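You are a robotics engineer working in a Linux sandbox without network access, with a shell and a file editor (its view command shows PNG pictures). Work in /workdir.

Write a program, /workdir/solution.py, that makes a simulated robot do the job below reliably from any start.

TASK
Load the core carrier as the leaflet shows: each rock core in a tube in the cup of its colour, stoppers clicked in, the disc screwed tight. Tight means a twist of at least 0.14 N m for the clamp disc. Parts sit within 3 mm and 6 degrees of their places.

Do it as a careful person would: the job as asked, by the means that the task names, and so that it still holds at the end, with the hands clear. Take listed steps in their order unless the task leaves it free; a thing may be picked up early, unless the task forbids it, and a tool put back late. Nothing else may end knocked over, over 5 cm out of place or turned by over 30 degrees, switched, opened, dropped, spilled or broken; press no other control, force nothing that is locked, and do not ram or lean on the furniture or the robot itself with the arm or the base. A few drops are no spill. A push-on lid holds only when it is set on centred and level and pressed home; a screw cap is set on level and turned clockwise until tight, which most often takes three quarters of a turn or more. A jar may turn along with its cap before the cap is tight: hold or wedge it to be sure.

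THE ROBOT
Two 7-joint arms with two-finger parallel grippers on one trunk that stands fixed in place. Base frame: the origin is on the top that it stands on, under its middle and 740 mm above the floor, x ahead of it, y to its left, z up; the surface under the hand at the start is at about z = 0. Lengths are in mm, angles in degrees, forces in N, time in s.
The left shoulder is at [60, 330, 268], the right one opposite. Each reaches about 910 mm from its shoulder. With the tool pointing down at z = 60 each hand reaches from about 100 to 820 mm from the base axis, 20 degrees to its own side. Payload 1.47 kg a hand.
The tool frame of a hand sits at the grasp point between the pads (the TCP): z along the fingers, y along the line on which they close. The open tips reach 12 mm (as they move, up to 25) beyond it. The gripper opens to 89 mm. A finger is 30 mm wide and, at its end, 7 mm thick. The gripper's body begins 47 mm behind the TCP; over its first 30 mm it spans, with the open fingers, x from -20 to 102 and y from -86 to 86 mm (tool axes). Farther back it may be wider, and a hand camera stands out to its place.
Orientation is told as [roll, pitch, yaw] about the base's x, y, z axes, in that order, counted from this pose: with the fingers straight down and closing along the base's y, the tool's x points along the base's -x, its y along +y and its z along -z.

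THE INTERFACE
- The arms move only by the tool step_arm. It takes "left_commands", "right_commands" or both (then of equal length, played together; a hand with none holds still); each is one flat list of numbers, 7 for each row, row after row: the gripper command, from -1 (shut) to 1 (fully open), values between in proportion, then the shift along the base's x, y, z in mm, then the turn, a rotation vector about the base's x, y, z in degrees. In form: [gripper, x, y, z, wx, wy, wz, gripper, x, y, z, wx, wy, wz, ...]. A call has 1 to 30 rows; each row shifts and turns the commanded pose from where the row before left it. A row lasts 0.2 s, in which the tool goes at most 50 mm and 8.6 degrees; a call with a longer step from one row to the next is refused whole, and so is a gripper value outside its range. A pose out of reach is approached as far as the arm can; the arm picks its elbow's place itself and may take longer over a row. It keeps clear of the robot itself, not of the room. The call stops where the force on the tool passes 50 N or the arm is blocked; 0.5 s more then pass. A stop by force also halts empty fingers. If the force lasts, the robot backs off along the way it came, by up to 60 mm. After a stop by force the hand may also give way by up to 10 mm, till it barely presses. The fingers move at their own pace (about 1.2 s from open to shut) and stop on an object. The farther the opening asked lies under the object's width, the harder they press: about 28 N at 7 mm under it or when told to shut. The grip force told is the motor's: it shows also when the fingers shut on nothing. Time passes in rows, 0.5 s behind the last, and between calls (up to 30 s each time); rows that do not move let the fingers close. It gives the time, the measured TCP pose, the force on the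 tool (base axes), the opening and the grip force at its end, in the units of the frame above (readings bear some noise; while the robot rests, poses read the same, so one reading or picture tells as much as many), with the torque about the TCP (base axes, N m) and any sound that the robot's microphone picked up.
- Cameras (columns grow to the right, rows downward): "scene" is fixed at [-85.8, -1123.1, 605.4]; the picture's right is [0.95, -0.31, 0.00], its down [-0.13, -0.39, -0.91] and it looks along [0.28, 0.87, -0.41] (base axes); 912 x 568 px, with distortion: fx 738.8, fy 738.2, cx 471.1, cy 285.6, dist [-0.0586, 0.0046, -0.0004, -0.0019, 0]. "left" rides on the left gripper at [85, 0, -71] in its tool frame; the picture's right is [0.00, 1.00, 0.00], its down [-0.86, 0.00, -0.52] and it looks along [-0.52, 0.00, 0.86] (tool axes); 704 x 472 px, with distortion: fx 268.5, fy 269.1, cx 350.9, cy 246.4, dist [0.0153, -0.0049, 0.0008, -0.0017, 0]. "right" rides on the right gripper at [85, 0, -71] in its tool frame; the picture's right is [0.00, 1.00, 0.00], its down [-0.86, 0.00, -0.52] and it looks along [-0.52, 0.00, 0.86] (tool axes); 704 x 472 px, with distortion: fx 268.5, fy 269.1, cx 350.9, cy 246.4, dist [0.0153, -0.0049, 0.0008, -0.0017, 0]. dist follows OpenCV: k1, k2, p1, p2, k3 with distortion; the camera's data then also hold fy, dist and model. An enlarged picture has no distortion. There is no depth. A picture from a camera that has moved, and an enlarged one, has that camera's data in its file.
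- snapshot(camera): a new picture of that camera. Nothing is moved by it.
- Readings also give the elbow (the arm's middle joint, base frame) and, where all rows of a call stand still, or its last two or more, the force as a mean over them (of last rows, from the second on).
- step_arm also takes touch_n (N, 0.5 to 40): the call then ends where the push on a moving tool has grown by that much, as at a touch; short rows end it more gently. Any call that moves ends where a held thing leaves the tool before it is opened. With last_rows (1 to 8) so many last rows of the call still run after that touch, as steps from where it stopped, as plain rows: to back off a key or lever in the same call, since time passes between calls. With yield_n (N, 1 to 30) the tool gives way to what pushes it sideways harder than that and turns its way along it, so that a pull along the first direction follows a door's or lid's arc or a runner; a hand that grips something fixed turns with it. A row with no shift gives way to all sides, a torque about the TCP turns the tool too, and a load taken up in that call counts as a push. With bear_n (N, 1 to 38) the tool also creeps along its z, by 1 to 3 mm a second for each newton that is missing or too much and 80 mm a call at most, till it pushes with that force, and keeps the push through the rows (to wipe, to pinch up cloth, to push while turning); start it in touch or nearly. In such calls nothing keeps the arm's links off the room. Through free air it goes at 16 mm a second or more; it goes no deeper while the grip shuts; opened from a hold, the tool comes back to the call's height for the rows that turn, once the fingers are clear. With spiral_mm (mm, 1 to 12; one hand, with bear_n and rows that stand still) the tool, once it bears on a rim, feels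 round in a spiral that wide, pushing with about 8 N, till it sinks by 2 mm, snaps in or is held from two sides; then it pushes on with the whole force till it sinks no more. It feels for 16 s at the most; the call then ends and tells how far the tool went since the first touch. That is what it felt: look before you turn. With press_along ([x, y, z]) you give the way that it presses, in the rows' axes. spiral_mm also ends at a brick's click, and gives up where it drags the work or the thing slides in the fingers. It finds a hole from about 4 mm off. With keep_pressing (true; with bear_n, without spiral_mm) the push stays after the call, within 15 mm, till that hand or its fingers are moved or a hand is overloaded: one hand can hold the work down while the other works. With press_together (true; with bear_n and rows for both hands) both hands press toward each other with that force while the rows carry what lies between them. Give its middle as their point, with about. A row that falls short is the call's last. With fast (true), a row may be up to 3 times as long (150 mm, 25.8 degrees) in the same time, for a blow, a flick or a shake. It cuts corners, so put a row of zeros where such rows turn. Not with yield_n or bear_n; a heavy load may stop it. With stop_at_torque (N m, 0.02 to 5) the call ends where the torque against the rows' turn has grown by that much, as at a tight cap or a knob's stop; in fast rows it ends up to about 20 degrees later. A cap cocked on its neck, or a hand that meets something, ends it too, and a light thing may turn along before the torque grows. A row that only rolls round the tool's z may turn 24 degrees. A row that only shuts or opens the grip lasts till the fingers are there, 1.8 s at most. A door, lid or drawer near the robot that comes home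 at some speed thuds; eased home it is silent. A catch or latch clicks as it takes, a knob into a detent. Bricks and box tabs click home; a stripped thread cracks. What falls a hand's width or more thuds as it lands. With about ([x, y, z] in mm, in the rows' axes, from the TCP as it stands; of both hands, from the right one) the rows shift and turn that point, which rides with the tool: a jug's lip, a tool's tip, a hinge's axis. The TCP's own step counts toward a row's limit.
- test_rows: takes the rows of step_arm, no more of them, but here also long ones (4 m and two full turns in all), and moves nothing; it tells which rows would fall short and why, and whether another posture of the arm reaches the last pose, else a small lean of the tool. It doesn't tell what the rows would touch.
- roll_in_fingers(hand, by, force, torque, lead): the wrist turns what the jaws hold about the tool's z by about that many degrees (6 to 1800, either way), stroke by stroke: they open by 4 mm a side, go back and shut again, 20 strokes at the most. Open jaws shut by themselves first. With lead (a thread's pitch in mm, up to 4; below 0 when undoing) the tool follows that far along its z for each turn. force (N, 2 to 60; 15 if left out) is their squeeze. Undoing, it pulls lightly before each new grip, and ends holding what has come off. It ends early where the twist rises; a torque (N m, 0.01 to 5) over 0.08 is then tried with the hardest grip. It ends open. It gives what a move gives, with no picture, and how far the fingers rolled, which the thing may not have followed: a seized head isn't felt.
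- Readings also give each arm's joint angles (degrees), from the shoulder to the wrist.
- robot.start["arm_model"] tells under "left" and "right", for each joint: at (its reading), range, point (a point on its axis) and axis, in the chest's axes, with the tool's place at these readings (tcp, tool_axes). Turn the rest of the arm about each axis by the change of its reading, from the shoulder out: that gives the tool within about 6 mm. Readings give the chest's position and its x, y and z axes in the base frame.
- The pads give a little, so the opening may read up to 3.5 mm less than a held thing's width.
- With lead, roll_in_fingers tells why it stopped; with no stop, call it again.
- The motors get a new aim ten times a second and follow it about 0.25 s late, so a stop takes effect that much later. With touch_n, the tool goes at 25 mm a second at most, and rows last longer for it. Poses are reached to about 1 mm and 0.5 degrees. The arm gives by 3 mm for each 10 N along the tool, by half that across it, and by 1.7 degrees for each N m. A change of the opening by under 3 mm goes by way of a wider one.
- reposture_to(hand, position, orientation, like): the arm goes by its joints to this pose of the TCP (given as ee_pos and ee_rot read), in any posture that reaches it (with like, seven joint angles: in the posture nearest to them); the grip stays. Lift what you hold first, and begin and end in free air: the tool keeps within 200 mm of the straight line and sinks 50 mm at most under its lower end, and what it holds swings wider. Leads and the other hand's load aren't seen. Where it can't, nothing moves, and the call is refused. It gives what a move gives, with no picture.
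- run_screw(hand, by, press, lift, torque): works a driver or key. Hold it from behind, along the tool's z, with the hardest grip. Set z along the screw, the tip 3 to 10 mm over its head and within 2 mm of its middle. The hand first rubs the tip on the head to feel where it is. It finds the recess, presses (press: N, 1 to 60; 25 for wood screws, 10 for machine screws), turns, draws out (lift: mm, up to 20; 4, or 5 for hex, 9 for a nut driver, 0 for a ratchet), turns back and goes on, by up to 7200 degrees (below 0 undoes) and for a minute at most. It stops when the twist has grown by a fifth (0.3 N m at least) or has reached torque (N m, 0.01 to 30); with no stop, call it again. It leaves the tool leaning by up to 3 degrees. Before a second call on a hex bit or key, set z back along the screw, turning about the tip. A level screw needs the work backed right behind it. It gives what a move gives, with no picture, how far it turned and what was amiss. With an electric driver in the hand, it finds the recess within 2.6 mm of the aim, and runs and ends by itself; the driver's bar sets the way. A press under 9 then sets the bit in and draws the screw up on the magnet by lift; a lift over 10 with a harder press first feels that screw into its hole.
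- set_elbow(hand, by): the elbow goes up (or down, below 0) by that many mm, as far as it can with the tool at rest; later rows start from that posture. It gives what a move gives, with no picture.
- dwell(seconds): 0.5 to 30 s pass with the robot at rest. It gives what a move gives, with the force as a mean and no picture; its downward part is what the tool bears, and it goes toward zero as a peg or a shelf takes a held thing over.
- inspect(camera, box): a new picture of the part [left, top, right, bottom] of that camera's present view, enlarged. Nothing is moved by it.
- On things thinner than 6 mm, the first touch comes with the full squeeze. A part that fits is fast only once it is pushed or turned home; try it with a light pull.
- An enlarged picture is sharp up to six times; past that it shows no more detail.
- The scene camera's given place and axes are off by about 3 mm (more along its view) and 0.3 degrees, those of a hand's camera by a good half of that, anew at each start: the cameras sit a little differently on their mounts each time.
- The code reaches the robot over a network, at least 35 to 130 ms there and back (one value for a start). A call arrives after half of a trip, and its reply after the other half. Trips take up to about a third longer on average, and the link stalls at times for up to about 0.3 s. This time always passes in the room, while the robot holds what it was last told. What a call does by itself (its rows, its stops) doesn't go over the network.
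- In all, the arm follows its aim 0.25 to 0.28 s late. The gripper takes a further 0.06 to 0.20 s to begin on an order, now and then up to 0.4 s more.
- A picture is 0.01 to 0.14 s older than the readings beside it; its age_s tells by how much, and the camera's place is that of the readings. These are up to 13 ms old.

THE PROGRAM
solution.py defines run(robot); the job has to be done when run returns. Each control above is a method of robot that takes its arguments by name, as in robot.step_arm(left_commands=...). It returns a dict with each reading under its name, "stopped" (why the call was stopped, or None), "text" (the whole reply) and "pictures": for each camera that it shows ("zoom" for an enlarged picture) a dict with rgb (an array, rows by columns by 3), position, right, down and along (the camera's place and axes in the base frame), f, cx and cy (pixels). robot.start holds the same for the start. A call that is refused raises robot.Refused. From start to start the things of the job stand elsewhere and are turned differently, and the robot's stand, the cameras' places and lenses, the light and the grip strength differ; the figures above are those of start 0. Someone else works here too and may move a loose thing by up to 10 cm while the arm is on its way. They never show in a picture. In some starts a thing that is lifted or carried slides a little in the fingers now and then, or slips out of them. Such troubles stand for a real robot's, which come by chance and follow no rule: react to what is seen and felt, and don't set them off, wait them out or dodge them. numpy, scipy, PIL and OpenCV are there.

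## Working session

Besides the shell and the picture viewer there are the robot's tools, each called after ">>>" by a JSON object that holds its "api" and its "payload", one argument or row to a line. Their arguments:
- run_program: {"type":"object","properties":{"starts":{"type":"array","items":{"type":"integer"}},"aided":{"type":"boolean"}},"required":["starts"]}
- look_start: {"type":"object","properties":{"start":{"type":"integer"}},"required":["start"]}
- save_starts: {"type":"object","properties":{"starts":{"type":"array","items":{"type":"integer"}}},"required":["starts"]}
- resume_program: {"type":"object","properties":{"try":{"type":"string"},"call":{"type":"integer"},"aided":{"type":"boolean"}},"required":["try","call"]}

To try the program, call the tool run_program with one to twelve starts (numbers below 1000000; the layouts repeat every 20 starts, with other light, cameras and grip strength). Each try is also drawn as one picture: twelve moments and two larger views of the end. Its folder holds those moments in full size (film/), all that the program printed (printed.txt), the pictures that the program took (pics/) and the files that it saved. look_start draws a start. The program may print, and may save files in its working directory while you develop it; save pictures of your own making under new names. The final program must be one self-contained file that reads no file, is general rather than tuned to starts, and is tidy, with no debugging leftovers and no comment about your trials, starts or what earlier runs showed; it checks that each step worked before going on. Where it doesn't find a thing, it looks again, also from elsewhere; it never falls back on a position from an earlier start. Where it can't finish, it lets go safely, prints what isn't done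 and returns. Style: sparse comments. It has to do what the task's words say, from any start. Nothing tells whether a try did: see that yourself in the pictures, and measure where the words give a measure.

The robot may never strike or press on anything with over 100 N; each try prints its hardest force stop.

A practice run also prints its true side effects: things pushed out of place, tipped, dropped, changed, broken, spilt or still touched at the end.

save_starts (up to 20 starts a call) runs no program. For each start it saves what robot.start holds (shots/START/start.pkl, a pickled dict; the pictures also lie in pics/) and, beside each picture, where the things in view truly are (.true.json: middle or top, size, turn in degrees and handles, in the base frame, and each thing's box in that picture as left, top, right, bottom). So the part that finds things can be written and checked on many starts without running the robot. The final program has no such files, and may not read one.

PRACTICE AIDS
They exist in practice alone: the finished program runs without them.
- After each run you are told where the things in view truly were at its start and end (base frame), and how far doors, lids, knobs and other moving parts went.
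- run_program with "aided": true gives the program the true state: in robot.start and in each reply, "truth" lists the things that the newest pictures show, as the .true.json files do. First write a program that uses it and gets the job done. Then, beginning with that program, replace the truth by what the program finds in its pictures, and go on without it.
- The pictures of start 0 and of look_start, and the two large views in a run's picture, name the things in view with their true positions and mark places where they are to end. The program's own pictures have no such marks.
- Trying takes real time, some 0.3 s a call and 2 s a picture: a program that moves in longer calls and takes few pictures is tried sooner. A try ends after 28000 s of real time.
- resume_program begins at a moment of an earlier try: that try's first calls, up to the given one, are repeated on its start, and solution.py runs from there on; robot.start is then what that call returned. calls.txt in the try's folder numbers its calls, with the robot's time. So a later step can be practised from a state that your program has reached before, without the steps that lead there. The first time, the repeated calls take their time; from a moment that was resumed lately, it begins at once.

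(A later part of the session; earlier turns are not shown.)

View /workdir/pics/z.png

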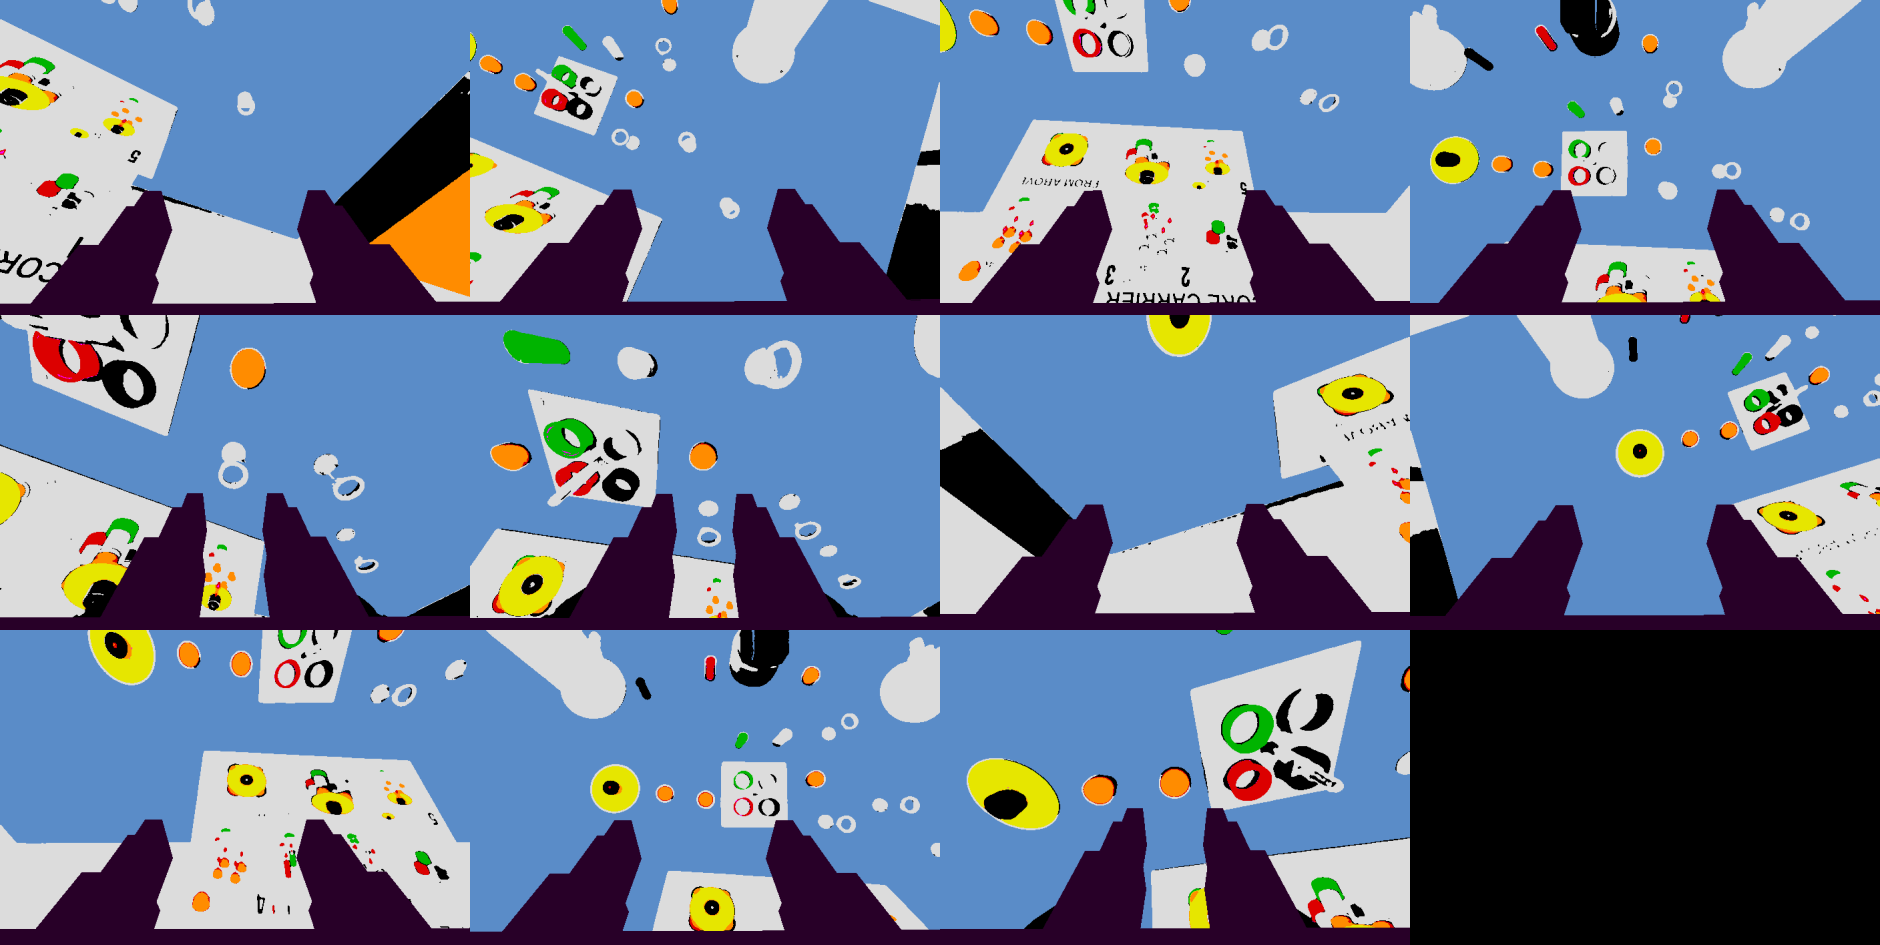

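```bash
cd /workdir && ls -la . src runs && cat src/a_head.py src/b_geom.py src/c_arm.py
```

```text
.:
total 108
drwxr-xr-x  7 agent agent  4096 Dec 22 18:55 .
drwxr-xr-x 22 root  root   4096 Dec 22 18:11 ..
-rw-r--r--  1 agent agent 23745 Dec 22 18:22 all_truth.txt
-rw-r--r--  1 agent agent  1588 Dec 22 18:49 col1.py
-rw-r--r--  1 agent agent  2769 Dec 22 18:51 ex_data.py
-rw-r--r--  1 agent agent  3051 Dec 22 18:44 ex_reach.py
-rw-r--r--  1 agent agent  1781 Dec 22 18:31 exlib.py
-rw-r--r--  1 agent agent   934 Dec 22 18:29 geo1.py
-rw-r--r--  1 agent agent  1718 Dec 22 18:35 kin1.py
-rw-r--r--  1 agent agent  1673 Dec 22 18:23 maps.py
drwxr-xr-x  2 agent agent  4096 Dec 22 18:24 pics
drwxr-xr-x 11 agent agent  4096 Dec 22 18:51 runs
drwxr-xr-x 42 agent agent  4096 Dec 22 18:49 shots
-rw-r--r--  1 agent agent 13284 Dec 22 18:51 solution.py
drwxr-xr-x  2 agent agent  4096 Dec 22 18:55 src
drwxr-xr-x  3 agent agent  4096 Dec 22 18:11 start0
-rw-r--r--  1 agent agent   759 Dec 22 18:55 t1.py
-rw-r--r--  1 agent agent  1737 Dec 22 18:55 vt.py

runs:
total 44
drwxr-xr-x 11 agent agent 4096 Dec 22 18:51 .
drwxr-xr-x  7 agent agent 4096 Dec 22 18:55 ..
drwxr-xr-x  4 agent agent 4096 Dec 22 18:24 002_start0
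drwxr-xr-x  4 agent agent 4096 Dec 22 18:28 003_start0
drwxr-xr-x  4 agent agent 4096 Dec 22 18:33 004_start0
drwxr-xr-x  4 agent agent 4096 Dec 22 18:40 005_start0
drwxr-xr-x  4 agent agent 4096 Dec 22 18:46 006_start0
drwxr-xr-x  4 agent agent 4096 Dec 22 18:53 008_start40
drwxr-xr-x  4 agent agent 4096 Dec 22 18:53 008_start51
drwxr-xr-x  4 agent agent 4096 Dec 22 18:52 008_start58
drwxr-xr-x  4 agent agent 4096 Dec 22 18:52 008_start59

src:
total 48
drwxr-xr-x 2 agent agent 4096 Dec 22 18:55 .
drwxr-xr-x 7 agent agent 4096 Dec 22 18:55 ..
-rw-r--r-- 1 agent agent  288 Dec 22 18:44 a_head.py
-rw-r--r-- 1 agent agent 2968 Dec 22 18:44 b_geom.py
-rw-r--r-- 1 agent agent 7259 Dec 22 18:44 c_arm.py
-rw-r--r-- 1 agent agent 3968 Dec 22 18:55 d_shapes.py
-rw-r--r-- 1 agent agent 8429 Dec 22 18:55 e_view.py
-rw-r--r-- 1 agent agent 6263 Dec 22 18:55 f_find.py
"""Loads the core carrier: tubes, rock cores, stoppers, then the clamp disc."""
from dataclasses import dataclass, field

import cv2
import numpy as np
from scipy import ndimage, optimize
from scipy.spatial.transform import Rotation

X, Y, Z = np.eye(3)
DOWN = np.diag([-1.0, 1.0, -1.0])


# ---------------------------------------------------------------- geometry

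def turn(axis, degrees):
    return Rotation.from_rotvec(np.asarray(axis) * degrees, degrees=True).as_matrix()


def rotvec(R):
    return Rotation.from_matrix(R).as_rotvec(degrees=True)


def unit(v):
    return v / (np.linalg.norm(v, axis=-1, keepdims=True) + 1e-12)


def wrap(degrees):
    return (degrees + 180) % 360 - 180


def bearing(v):
    return np.degrees(np.arctan2(v[1], v[0]))


def heading(degrees):
    return np.array([np.cos(np.radians(degrees)), np.sin(np.radians(degrees)), 0.0])


def at_height(p, z):
    return np.array([p[0], p[1], z], float)


def gap(a, b):
    return float(np.hypot(a[0] - b[0], a[1] - b[1]))


def tool(yaw, lean=0.0):
    """Tool axes, pointing down; a positive lean brings the camera over the TCP."""
    return turn(Z, yaw) @ turn(Y, lean) @ DOWN


def yaw_of(R):
    return bearing(R[:, 1]) - 90


def tip_reach(opening):
    return float(np.interp(opening, [20, 28, 45, 60, 75, 89], [25.2, 25, 23.7, 21.4, 17.7, 12.2]))


def beads(a, b, radius, n):
    return np.c_[np.linspace(a, b, n), np.full(n, radius)]


def hand_spheres(opening):
    """The fingers, gripper and camera as spheres [x, y, z, r] in the tool frame."""
    tip, half = tip_reach(opening), opening / 2
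    out = [beads([0, -36, -70], [0, 36, -70], 24, 4), beads([0, -25, -105], [0, 25, -105], 38, 2),
           beads([0, 0, -140], [-45, 0, -120], 36, 2), beads([88, 0, -82], [45, 0, -118], 23, 3)]
    for s in (-1, 1):
        out += [beads([x, s * (half + 4), tip - 3], [x, s * (half + 4), tip - 44], 4.5, 6)
                for x in (-11.5, -4, 4, 11.5)]
        out += [beads([x, s * (half + 10), tip - 13], [x, s * (half + 10), tip - 44], 5.5, 5)
                for x in (-4.5, 4.5)]
        out.append(beads([0, s * (half + 15), tip - 50], [0, s * (48 + half * 0.55), -66], 14, 4))
    return np.vstack(out)


def moved(spheres, p, R):
    return np.c_[spheres[:, :3] @ R.T + p, spheres[:, 3]]


def clear_of_posts(spheres, posts):
    """Least distance of the spheres to upright cylinders [x, y, r, top]."""
    if not len(posts):
        return np.inf
    posts = np.asarray(posts, float)
    side = np.linalg.norm(spheres[:, None, :2] - posts[:, :2], axis=2) - posts[:, 2]
    over = spheres[:, 2:3] - posts[:, 3]
    d = np.hypot(side.clip(0), over.clip(0)) + np.maximum(side, over).clip(None, 0)
    return float((d - spheres[:, 3:]).min())


def clear_of_spheres(a, b):
    d = np.linalg.norm(a[:, None, :3] - b[:, :3], axis=2)
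    return float((d - a[:, 3:] - b[:, 3]).min())


# The robot's own stand: camera mast with its foot and bracket, and the arms' columns.
MAST = np.vstack([beads([0, 0, 130], [-290, 0, 1000], 21, 36), beads([50, 0, 125], [-90, 0, 125], 31, 7)])
STAND = [(0, 0, 54, 52), (0, 0, 40, 120)] + [post for y in (330, -330) for post in
                                             ((60, y, 64, 12), (60, y, 47, 300), (0, y, 25, 50))]


# ---------------------------------------------------------------- arms

class Trouble(Exception):
    """A step did not go as planned."""


class Arm:
    def __init__(self, rig, side):
        self.rig, self.side = rig, side
        self.sign = 1 if side == "left" else -1
        model = rig.robot.start["arm_model"][side]
        chest = np.array(rig.robot.start["chest position"], float)
        self.zero = np.array(model["at"], float)
        self.limits = np.array(model["range"], float)
        self.points = np.array(model["point"], float) + chest
        self.axes = unit(np.array(model["axis"], float))
        self.skews = np.array([np.cross(np.eye(3), a) for a in self.axes])
        self.tcp = np.array(model["tcp"], float) + chest
        self.tool_axes = Rotation.from_matrix(np.array(model["tool_axes"]).T).as_matrix()
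        self.shoulder = self.points[0]
        self.grip = 1.0
        self.mount = np.zeros(6)
        self.calibrated = False
        self.load = None

    def reading(self, name):
        return np.array(self.rig.state[f"{self.side}_{name}"], float)

    pos = property(lambda self: self.reading("ee_pos"))
    R = property(lambda self: Rotation.from_euler("xyz", self.reading("ee_rot"), degrees=True).as_matrix() @ DOWN)
    joints = property(lambda self: self.reading("joint angles"))
    opening = property(lambda self: float(self.reading("opening")))
    force = property(lambda self: self.reading("ft_force"))

    def forward(self, q):
        """TCP, tool axes, and each joint's point and axis at the joint angles q."""
        a = np.radians(q - self.zero)[:, None, None]
        turns = np.eye(3) + np.sin(a) * self.skews + (1 - np.cos(a)) * self.skews @ self.skews
        R, t, points, axes = np.eye(3), np.zeros(3), [], []
        for Q, p, axis in zip(turns, self.points, self.axes):
            points.append(R @ p + t)
            axes.append(R @ axis)
            R = R @ Q
            t = points[-1] - R @ p
        return R @ self.tcp + t, R @ self.tool_axes, np.array(points), np.array(axes)

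    def solve(self, q, p, R, steps=3, free=1.0):
        """Least joint motion from q to a pose, as the arm itself makes it; None if out of reach."""
        q = np.array(q, float)
        for _ in range(steps + 1):
            p0, R0, points, axes = self.forward(q)
            error = np.r_[(p - p0) / 1000, np.radians(rotvec(R @ R0.T))]
            if np.abs(error).max() < 2e-3:
                inside = (q > self.limits[:, 0] + 2) & (q < self.limits[:, 1] - 2)
                return q if inside.all() else None
            J = np.vstack([np.cross(axes, p0 - points).T / 1000, axes.T]) * free
            step = np.degrees(J.T @ np.linalg.solve(J @ J.T + 1e-6 * np.eye(6), error))
            q += step * min(1, 25 / np.abs(step).max())
        return None

    def azimuth(self, p):
        return bearing(p - self.shoulder)

    def twist(self, p, R):
        """The tool's yaw against the arm's plane; 0 is the middle of the wrist's range."""
        return wrap(yaw_of(R) - self.azimuth(p) - 180)

    def upright_posture(self, p, R):
        """The posture with the elbow on top."""
        seed = [-self.sign * self.azimuth(p), -10, 0, 130, 0, 60, self.sign * self.twist(p, R)]
        return self.solve(seed, p, R, 25, np.array([1, 1, 0, 1, 1, 1, 1]))

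    def link_spheres(self, q):
        _, _, P, A = self.forward(q)
        bend = P[3] + (P[4] - P[3]) @ A[4] * A[4]
        knee = P[3] + P[4] - bend + 0.35 * (bend - P[3])
        return np.vstack([beads((P[1] + P[2]) / 2, P[3], 55, 3), beads(P[3], knee, 48, 3),
                          beads(knee, P[4], 42, 5), beads(P[4], P[6], 45, 3)])

    def send(self, steps, **options):
        """Plays rows of shift and turn, 30 to a call; returns why it stopped, if it did."""
        for i in range(0, len(steps), 30):
            rows = [float(v) for step in steps[i:i + 30] for v in (self.grip, *step)]
            reply = self.rig.call("step_arm", **{f"{self.side}_commands": rows}, **options)
            if reply["stopped"]:
                return reply["stopped"]
        return None

    def steps(self, poses):
        poses = [(self.pos, self.R)] + list(poses)
        return [np.r_[p1 - p0, rotvec(R1 @ R0.T)] for (p0, R0), (p1, R1) in zip(poses, poses[1:])]

    def in_reach(self, poses):
        stride = -(-len(poses) // 30)
        steps = self.steps(poses[::-1][::stride][::-1])
        rows = [float(v) for step in steps for v in (self.grip, *step)]
        reply = self.rig.call("test_rows", **{f"{self.side}_commands": rows})
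        self.why = reply["text"]  # DEV
        return "fall short" not in reply["text"]

    def off(self, p, R):
        return np.linalg.norm(self.pos - p), np.linalg.norm(rotvec(R @ self.R.T))

    def follow(self, poses):
        stopped = self.send(self.steps(poses))
        shift, angle = self.off(*poses[-1])
        if stopped or shift > 8 or angle > 3:
            raise Trouble(f"the {self.side} hand fell {shift:.0f} mm short: {stopped}")

    def go(self, p, R=None, pace=35):
        self.follow(line((self.pos, self.R), (p, self.R if R is None else R), pace))

    def feel(self, p, R=None, newton=4, pace=8):
        """Moves slowly to p; true if something was touched on the way."""
        poses = line((self.pos, self.R), (p, self.R if R is None else R), pace)
        return bool(self.send(self.steps(poses), touch_n=newton))

    def settle(self, p, R, within=0.6):
        for gain in (1, 0.8, 0.7, 0.7, 0.7, 0.7):
            if gap(self.pos, p) < within and self.off(p, R)[0] < 1.2 and self.off(p, R)[1] < 0.6:
                break
            self.send([gain * step for step in self.steps(line((self.pos, self.R), (p, R), 10))])
        if self.off(p, R)[0] > 3:
            raise Trouble(f"the {self.side} hand does not come to its place")

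    def rest(self):
        self.send([np.zeros(6)])

    def set_opening(self, opening):
        self.grip = float(np.clip(opening / 44.5 - 1, -1, 1))
        self.rest()

    def bear(self, newton, rows=3, **options):
        return self.send([np.zeros(6)] * rows, bear_n=newton, press_along=[0, 0, -1], **options)


def line(start, end, pace=35):
    (p0, R0), (p1, R1) = start, end
    w = rotvec(R1 @ R0.T)
    n = int(max(np.linalg.norm(p1 - p0) / pace, np.linalg.norm(w) / 7.5)) + 1
    return [(p0 + (p1 - p0) * k / n, turn(w, k / n) @ R0) for k in range(1, n + 1)]


def swing(arm, start, end, round_shoulder):
    """Poses from start to end that keep the wrist's twist in its range."""
    (p0, R0), (p1, R1) = start, end
    polar = [np.array([gap(p, arm.shoulder), arm.azimuth(p), p[2]]) for p in (p0, p1)]
    yaw0 = polar[0][1] + 180 + arm.twist(p0, R0)
    yaw1 = polar[1][1] + 180 + arm.twist(p1, R1)
    lean0, lean1 = turn(Z, -yaw0) @ R0, turn(Z, -yaw1) @ R1
    w = rotvec(lean1 @ lean0.T)
    n = int(max(np.linalg.norm(p1 - p0) / 28, np.hypot(yaw1 - yaw0, np.linalg.norm(w)) / 7.5)) + 1
    poses = []
    for s in np.arange(1, n + 1) / n:
        r, azimuth, z = polar[0] + s * (polar[1] - polar[0])
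        p = at_height(arm.shoulder + r * heading(azimuth), z) if round_shoulder else p0 + s * (p1 - p0)
        poses.append((p, turn(Z, yaw0 + s * (yaw1 - yaw0)) @ turn(w, s) @ lean0))
    return poses
```

```bash
cd /workdir && cat src/d_shapes.py src/e_view.py src/f_find.py
```

```text
# ---------------------------------------------------------------- the things

@dataclass(frozen=True)
class Shape:
    """A body of revolution about its z axis, with z = 0 at its foot."""
    radius: float
    height: float
    solids: tuple  # opaque (inner radius, outer radius, from z, to z)
    rings: tuple   # circular edges (radius, z)
    walls: tuple   # cylinder sides (radius, from z, to z)


TUBE = Shape(14, 58, ((0, 14, 1.3, 3.5), (11, 14, 50, 57)),
             ((14, 1.3), (14, 3.5), (14, 50), (14, 57.5), (11, 56.5), (11, 50)), ((14, 3, 58),))
CORE = Shape(10, 44, ((0, 10, 1, 43),), ((10, 1), (10, 43)), ((10, 1, 43),))
STOPPER = Shape(14.5, 19, ((0, 14.5, 8, 18), (0, 10.2, 1.2, 8)),
                ((14.5, 8), (14.5, 18), (10.2, 1.2)), ((14.5, 8, 18), (10.2, 1.2, 7)))
DISC = Shape(46, 24, ((0, 46, 0.5, 3.5), (0, 16, 4, 23.5)), ((46, 0.5), (46, 3.5), (16, 4), (16, 23.5)),
             ((16, 4, 23.5),))
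CUP = Shape(18.7, 26, ((15, 18.7, 6, 24), (17, 18.7, 24, 26)),
            ((18.7, 26), (17, 26), (15, 24), (15, 6), (18.7, 6)), ((18.7, 6, 26),))
POST = Shape(5.5, 95, ((0, 5.5, 6, 76), (0, 4, 76, 95)), (), ((5.5, 8, 74),))

CUPS = {"white": (-25, 25), "green": (-25, -25), "black": (25, 25), "red": (25, -25)}
SHAPES = {"tube": TUBE, "stopper": STOPPER, "disc": DISC, **{colour: CORE for colour in CUPS}}


@dataclass(eq=False)
class Body:
    shape: Shape
    origin: np.ndarray
    axis: np.ndarray = field(default_factory=Z.copy)
    kind: str = ""
    score: float = 0.0

    @property
    def middle(self):
        return self.origin + self.axis * self.shape.height / 2

    @property
    def frame(self):
        side = unit(np.cross(self.axis, X if abs(self.axis[0]) < 0.8 else Y))
        return np.column_stack([np.cross(side, self.axis), side, self.axis])

    def placed(self, p, R=np.eye(3)):
        return Body(self.shape, R @ self.origin + p, R @ self.axis, self.kind, self.score)

    def hides(self, points, eye):
        p = (points - self.origin) @ self.frame
        d = (eye - self.origin) @ self.frame - p
        d[:, 2] += 1e-9
        hit = np.zeros(len(p), bool)
        for inner, outer, low, high in self.shape.solids:
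            t0, t1 = np.sort([(low + 0.05 - p[:, 2]) / d[:, 2], (high - 0.05 - p[:, 2]) / d[:, 2]], axis=0).clip(0, 1)
            nearest = (-(p * d)[:, :2].sum(1) / ((d[:, :2] ** 2).sum(1) + 1e-9)).clip(t0, t1)
            r0, r1, least = (np.linalg.norm((p + t[:, None] * d)[:, :2], axis=1) for t in (t0, t1, nearest))
            hit |= (t1 > t0) & (least < outer - 0.05) & (np.maximum(r0, r1) > inner + 0.05)
        return hit

    def edges(self, eye, spacing):
        """Points and tangents of all its edges and of its sides' outline as seen from eye."""
        points, tangents = [], []
        for r, z in self.shape.rings:
            a = np.linspace(0, 2 * np.pi, int(2 * np.pi * r / spacing), endpoint=False)
            points.append(np.c_[r * np.cos(a), r * np.sin(a), np.full(len(a), z)])
            tangents.append(np.c_[-np.sin(a), np.cos(a), 0 * a])
        e = (eye - self.origin) @ self.frame
        for r, low, high in self.shape.walls:
            if np.hypot(*e[:2]) > 1.2 * r:
                for s in (-1, 1):
                    at = r * heading(bearing(e) + s * np.degrees(np.arccos(r / np.hypot(*e[:2]))))
                    z = np.arange(low + 1, high, spacing * np.linalg.norm(e) / np.hypot(*e[:2]))
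                    points.append(at + z[:, None] * Z)
                    tangents.append(np.tile(Z, (len(z), 1)))
        if not points:
            return np.zeros((0, 3)), np.zeros((0, 3))
        return np.vstack(points) @ self.frame.T + self.origin, np.vstack(tangents) @ self.frame.T


def standing(kind, p):
    return Body(SHAPES[kind], at_height(p, 0), kind=kind)


def carrier_bodies(centre, yaw):
    cups = [Body(CUP, centre + turn(Z, yaw) @ [x, y, 0], kind=colour) for colour, (x, y) in CUPS.items()]
    return cups + [Body(POST, centre)]


# ---------------------------------------------------------------- pictures

# Log ratios red/green and blue/green, counted from those of the table top.
TINTS = [("table", 0, 0), ("table", -0.1, 0.08), ("grey", 0.17, -0.14), ("grey", 0.31, -0.22),
         ("green", 0, -0.52), ("green", -0.15, -0.5), ("red", 0.85, -0.38), ("red", 1.05, -0.42),
         ("stopper", 0.68, -0.62), ("stopper", 0.82, -0.85), ("stopper", 0.87, -1.1),
         ("disc", 0.33, -0.8), ("disc", 0.48, -1.15)]
LABELS = ["unseen", "table", "grey", "black", "green", "red", "stopper", "disc", "other"]


def label_of(kind):
    return LABELS.index("grey" if kind in ("tube", "white") else kind)


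def sample(image, uv, mode=cv2.INTER_LINEAR):
    flat = uv.reshape(-1, uv.shape[-2], 2).astype(np.float32)
    out = cv2.remap(image, flat, None, mode, borderMode=cv2.BORDER_CONSTANT)
    return out.reshape(uv.shape[:-1] + image.shape[2:])


class View:
    """A picture of a hand's camera; mount is the camera's offset from its given place."""

    def __init__(self, picture, hand_pos, hand_R, opening, mount=np.zeros(3), table=None):
        self.picture, self.hand_pos, self.hand_R, self.opening = picture, hand_pos, hand_R, opening
        self.rgb = np.asarray(picture["rgb"], np.float32)
        self.size = np.array(self.rgb.shape[1::-1])
        self.axes = Rotation.from_matrix([picture[k] for k in ("right", "down", "along")]).as_matrix()
        self.remount(mount)
        self.focal = np.array([picture["f"], picture.get("fy", picture["f"])])
        self.dist = np.asarray(picture.get("dist", np.zeros(5)), float)
        self.fingers = self.finger_mask()
        self.labels, self.light, self.table = self.colours(table)
        self.tensors = {}

    def remount(self, mount):
        self.eye = np.asarray(self.picture["position"], float) + self.hand_R @ mount

    def project(self, points):
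        q = (points - self.eye) @ self.axes.T
        x, y = (q[..., i] / q[..., 2].clip(1) for i in (0, 1))
        k1, k2, p1, p2, k3 = self.dist
        rr = (x * x + y * y).clip(0, 3.5)
        k = 1 + rr * (k1 + rr * (k2 + rr * k3))
        xy = (x * y).clip(-2, 2)
        uv = np.stack([x * k + 2 * p1 * xy + p2 * (rr + 2 * (x * x).clip(0, 3.5)),
                       y * k + 2 * p2 * xy + p1 * (rr + 2 * (y * y).clip(0, 3.5))], -1)
        return (uv * self.focal + [self.picture["cx"], self.picture["cy"]]).clip(-9000, 9000)

    def scale(self, p):
        """Pixels to a mm at p."""
        return self.focal[0] / max((p - self.eye) @ self.axes[2], 1)

    def finger_mask(self):
        mask = np.zeros(self.size[::-1], np.uint8)
        tip, half = tip_reach(self.opening), self.opening / 2
        boxes = [(17, half - 1, half + 9, tip - 50, tip + 1.5), (12, half, half + 17, tip - 50, tip - 6),
                 (16, half - 5, half + 22, -70, tip - 33), (20, 0, 90, -70, -44)]
        for x, y0, y1, z0, z1 in boxes:
            for s in (-1, 1):
                corners = np.array([(i, s * j, k) for i in (-x, x) for j in (y0, y1) for k in (z0, z1)])
                uv = self.project(corners @ self.hand_R.T + self.hand_pos)
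                cv2.fillConvexPoly(mask, cv2.convexHull(uv.round().astype(np.int32)), 1)
        return mask

    def colours(self, table):
        log = np.log(cv2.GaussianBlur(self.rgb, (0, 0), 0.7) + 4)
        tint = np.dstack([log[..., 0] - log[..., 1], log[..., 2] - log[..., 1], log.mean(2)])
        blue = (tint[..., 1] - tint[..., 0] > 0.33) & (log[..., 2] > 4.2) & (self.fingers == 0)
        if table is None or blue.mean() > 0.15:
            table = np.median(tint[blue] if blue.any() else tint.reshape(-1, 3), axis=0)
        tint -= table
        far = np.stack([np.hypot(tint[..., 0] - a, tint[..., 1] - b) for _, a, b in TINTS])
        labels = np.array([LABELS.index(t[0]) for t in TINTS], np.uint8)[far.argmin(0)]
        labels[far.min(0) > 0.3] = LABELS.index("other")
        dark = ((labels == LABELS.index("grey")) & (tint[..., 2] < -0.47)) | \
               ((labels == LABELS.index("table")) & (tint[..., 2] < -1.15))
        labels[dark] = LABELS.index("black")
        labels[self.fingers > 0] = 0
        return labels, np.ascontiguousarray(tint[..., 2]), table

    def labels_at(self, points):
        return sample(self.labels, self.project(points), cv2.INTER_NEAREST)

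    def tensor(self, blur):
        """For each pixel the edge's strength against its surroundings, at twice its angle."""
        blur = max(0.7, round(blur * 4) / 4)
        if blur not in self.tensors:
            image = cv2.GaussianBlur(np.log(self.rgb + 25), (0, 0), blur)
            gx, gy = (cv2.Sobel(image, cv2.CV_32F, *d, scale=blur / 8) for d in ((1, 0), (0, 1)))
            xx, yy, xy = (gx * gx).sum(2), (gy * gy).sum(2), (gx * gy).sum(2)
            level = 0.6 * (xx + yy) + cv2.GaussianBlur(xx + yy, (0, 0), 2.5 * blur + 1) + 0.012 ** 2
            self.tensors[blur] = np.dstack([xx - yy, 2 * xy]) / level[..., None]
        return self.tensors[blur]


class Outline:
    """The edges of some bodies that a view should show, to be laid over its picture."""

    def __init__(self, view, bodies, blockers=()):
        self.view = view
        self.scale = view.scale(bodies[0].middle)
        parts = [body.edges(view.eye, np.clip(2.5 / self.scale, 1.2, 3.5)) for body in bodies]
        points, tangents = (np.vstack(x) for x in zip(*parts))
        shown = np.ones(len(points), bool)
        for body in (*bodies, *blockers):
            shown &= ~body.hides(points, view.eye)
        whole = shown.sum()
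        uv = view.project(points)
        shown &= ((uv > 3) & (uv < view.size - 4)).all(1)
        between = np.abs((points - view.hand_pos) @ view.hand_R[:, 1]) < view.opening / 2 - 0.5
        shown &= between | (sample(view.fingers, uv, cv2.INTER_NEAREST) == 0)
        self.points, self.seen = points[shown], shown.sum() / max(whole, 1)
        u, v = unit(view.project(self.points + 0.1 * tangents[shown]) - uv[shown]).T
        self.normals = np.c_[v * v - u * u, -2 * u * v]

    def match(self, points, blur):
        """How well the picture's edges fit these points, about 0 to 1; blur is in mm."""
        if len(self.points) < 12:
            return np.zeros(points.shape[:-2])
        edges = sample(self.view.tensor(blur * self.scale), self.view.project(points))
        return (edges * self.normals).sum(-1).mean(-1)

    def search(self, reach, step, axes=(X, Y)):
        """The best shift within reach, and its match."""
        a = np.arange(-reach, reach + 1e-6, step)
        shifts = np.array([i * axes[0] + j * axes[1] for i in a for j in a])
        scores = self.match(self.points + shifts[:, None], step * 0.6)
        return shifts[scores.argmax()], float(scores.max())


def climb(score, start, steps):
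    start, steps = np.asarray(start, float), np.asarray(steps, float)
    simplex = np.vstack([np.zeros(len(start)), np.eye(len(start))])
    result = optimize.minimize(lambda x: -score(start + x * steps), simplex[0], method="Nelder-Mead",
                               options={"initial_simplex": simplex, "xatol": 0.02, "fatol": 1e-4})
    return start + result.x * steps, -float(result.fun)


def locate(view, body, reach, blockers=()):
    """The body shifted over the table to where the view shows it."""
    shift, _ = Outline(view, [body], blockers).search(reach, max(reach / 10, 0.5))
    body = body.placed(shift)
    outline = Outline(view, [body], blockers)
    shift, _ = outline.search(1.6, 0.4)
    xy, score = climb(lambda d: outline.match(outline.points + [*d, 0], 0.2), shift[:2], [0.3, 0.3])
    body = body.placed([*xy, 0])
    body.score = score if outline.seen > 0.4 else 0.0
    return body


def fit_carrier(view, centre, yaw):
    """The carrier's middle (with its seeming height), yaw and match in one view."""
    centre = centre + Outline(view, carrier_bodies(centre, yaw)).search(8, 0.8)[0]
    for blur in (0.7, 0.35, 0.2):
        outline = Outline(view, carrier_bodies(centre, yaw))
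        ray = unit(centre + 20 * Z - view.eye)

        def shift(d):
            return d[0] * X + d[1] * Y + d[2] * ray

        def score(d):
            return outline.match((outline.points - centre) @ turn(Z, d[3]).T + centre + shift(d), blur)

        d, match = climb(score, np.zeros(4), blur * np.array([1, 1, 5, 2]))
        centre, yaw = centre + shift(d), yaw + d[3]
    return centre, yaw, match * outline.seen


# ---------------------------------------------------------------- finding things

class Plan:
    """Several views laid over level planes, on a grid of the table."""
    STEP = 2.5

    def __init__(self, views, low, high):
        self.views, self.layers = views, {}
        x, y = (np.arange(a, b, self.STEP) for a, b in zip(low, high))
        self.grid = np.dstack([*np.meshgrid(x, y, indexing="ij"), np.zeros((len(x), len(y)))])

    def layer(self, z):
        if z not in self.layers:
            self.layers[z] = np.stack([view.labels_at(self.grid + z * Z) for view in self.views])
        return self.layers[z]

    def spread(self, image, inner, outer):
        a = np.arange(-int(outer / self.STEP), int(outer / self.STEP) + 1) * self.STEP
        r = np.hypot(*np.meshgrid(a, a))
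        kernel = ((r >= inner) & (r <= outer)).astype(np.float32)
        return cv2.filter2D(image.astype(np.float32), -1, kernel / kernel.sum(), borderType=cv2.BORDER_CONSTANT)

    def share(self, label, z, inner, outer):
        """The share of a ring at height z that has this label, over all views that see it."""
        layer = self.layer(z)
        seen = self.spread((layer > 0).sum(0), inner, outer)
        return self.spread((layer == label).sum(0), inner, outer) / seen.clip(0.6)

    def bare(self):
        """Where the table top itself was seen."""
        return (self.layer(0) == LABELS.index("table")).sum(0) > 0.3 * (self.layer(0) > 0).sum(0)

    def peaks(self, image, least, apart):
        tops = (image == ndimage.maximum_filter(image, int(apart / self.STEP))) & (image > least)
        found = []
        for i, j in sorted(np.argwhere(tops), key=lambda ij: -image[tuple(ij)]):
            if all(gap(self.grid[i, j], p) > apart / 2 for p in found):
                found.append(self.grid[i, j])
        return found


def find_carrier(plan):
    rims = {colour: plan.share(label_of(colour), 26, 14.5, 19.5) for colour in CUPS}
    best = (0, None, None)
    for yaw in range(0, 360, 4):
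        total = 1
        for colour, (x, y) in CUPS.items():
            offset = np.round((turn(Z, yaw) @ [x, y, 0])[:2] / plan.STEP).astype(int)
            total = total * np.roll(rims[colour], -offset, (0, 1))
        at = np.unravel_index(total.argmax(), total.shape)
        best = max(best, (total[at] ** 0.25, plan.grid[at], wrap(yaw)), key=lambda b: b[0])
    return best[1:] if best[0] > 0.35 else None


def find_leaflet(plan):
    """The middle of the leaflet's foot, a pale line 420 mm long behind bare table, and its yaw."""
    bare = plan.bare().astype(np.float32)
    pale = plan.share(LABELS.index("grey"), 0, 0, 3) * (1 - bare)
    half, best = int(210 / plan.STEP), (0, None, None)
    for yaw in np.arange(-20, 20.1, 1):
        kernel = np.zeros((2 * half + 1,) * 2, np.float32)
        dx, dy = (np.round(half * f(np.radians(yaw))).astype(int) for f in (np.sin, np.cos))
        cv2.line(kernel, (half - dy, half + dx), (half + dy, half - dx), 1.0)
        step = np.roll(pale, -2, 0) * np.roll(bare, 2, 0)
        total = cv2.filter2D(step, -1, kernel / kernel.sum(), borderType=cv2.BORDER_CONSTANT)
        total[:np.searchsorted(plan.grid[:, 0, 0], 200)] = 0
        total *= plan.spread(pale, 0, 3).clip(0.99) * np.roll(plan.spread(pale, 0, 30), -16, 0).clip(0.3, 0.5) * 2
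        at = np.unravel_index(total.argmax(), total.shape)
        best = max(best, (total[at], plan.grid[at], yaw), key=lambda b: b[0])
    return best if best[0] > 0.3 else None


def colour_share(view, body):
    """How much of the body's middle shows its kind's colour in this view; None if unseen."""
    shape = body.shape
    heights = {TUBE: (2, 3), DISC: (3, 4), CORE: (4, 43), STOPPER: (10, 18)}[shape]
    r = 32 if shape is DISC else 0.55 * shape.radius
    local = np.array([r * heading(a) + z * Z for a in range(0, 360, 45) for z in np.linspace(*heights, 4)])
    labels = view.labels_at(local @ body.frame.T + body.origin)
    if (labels > 0).mean() < 0.5:
        return None
    return float((labels == label_of(body.kind)).sum() / (labels > 0).sum())


def confirm(views, body, reach):
    """The body where the nearest views agree on its outline, scored by outline and colour."""
    outlines = [Outline(view, [body]) for view in sorted(views, key=lambda v: -v.scale(body.middle))
                if view.labels_at(body.middle[None, None]).item()]
    outlines = [o for o in outlines if o.seen > 0.6]
    outlines = sorted(outlines, key=lambda o: np.linalg.norm(o.view.eye - body.middle))[:3]
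    if not outlines:
        return body
    a = np.arange(-reach, reach + 0.1, 1.0)
    shifts = np.array([(i, j, 0) for i in a for j in a])
    scores = [o.match(o.points + shifts[:, None], 0.6).reshape(len(a), -1) for o in outlines]
    near = np.sort([ndimage.maximum_filter(s, 3).ravel() for s in scores], axis=0)[-2:].mean(0)
    best = (near + np.mean(scores, axis=0).ravel()).argmax()
    body = body.placed(shifts[best])
    shares = sorted(s for s in (colour_share(o.view, body) for o in outlines) if s is not None)
    body.score = float(near[best] * min(1, np.mean(shares[-2:] or [0]) / 0.6))
    return body


def find_parts(plan, allowed, least=0.3):
    """All parts that stand upright at allowed places."""
    bare, found = plan.bare(), []
    for kind, shape in SHAPES.items():
        label = label_of(kind)
        if shape is TUBE:
            colour = (plan.share(label, 4, 0, 11) + plan.share(label, 56, 10.5, 14.5)) / 2 + 0.1
        elif shape is DISC:
            colour = plan.share(label, 4, 26, 44)
        else:
            heights = (4, 18, 43) if shape is CORE else (12, 18)
            colour = np.mean([plan.share(label, z, 0, shape.radius) for z in heights], axis=0)
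        colour *= plan.spread(bare, shape.radius + 5, shape.radius + 12) > 0.3
        for p in [p for p in plan.peaks(colour, 0.35, 25) if allowed(p)][:25]:
            found.append(confirm(plan.views, standing(kind, p), 7))
    return separate([body for body in found if body.score > least])


def separate(bodies):
    kept = []
    for body in sorted(bodies, key=lambda b: -b.score):
        if all(gap(body.middle, b.middle) > 0.85 * (body.shape.radius + b.shape.radius) for b in kept):
            kept.append(body)
    return kept
```

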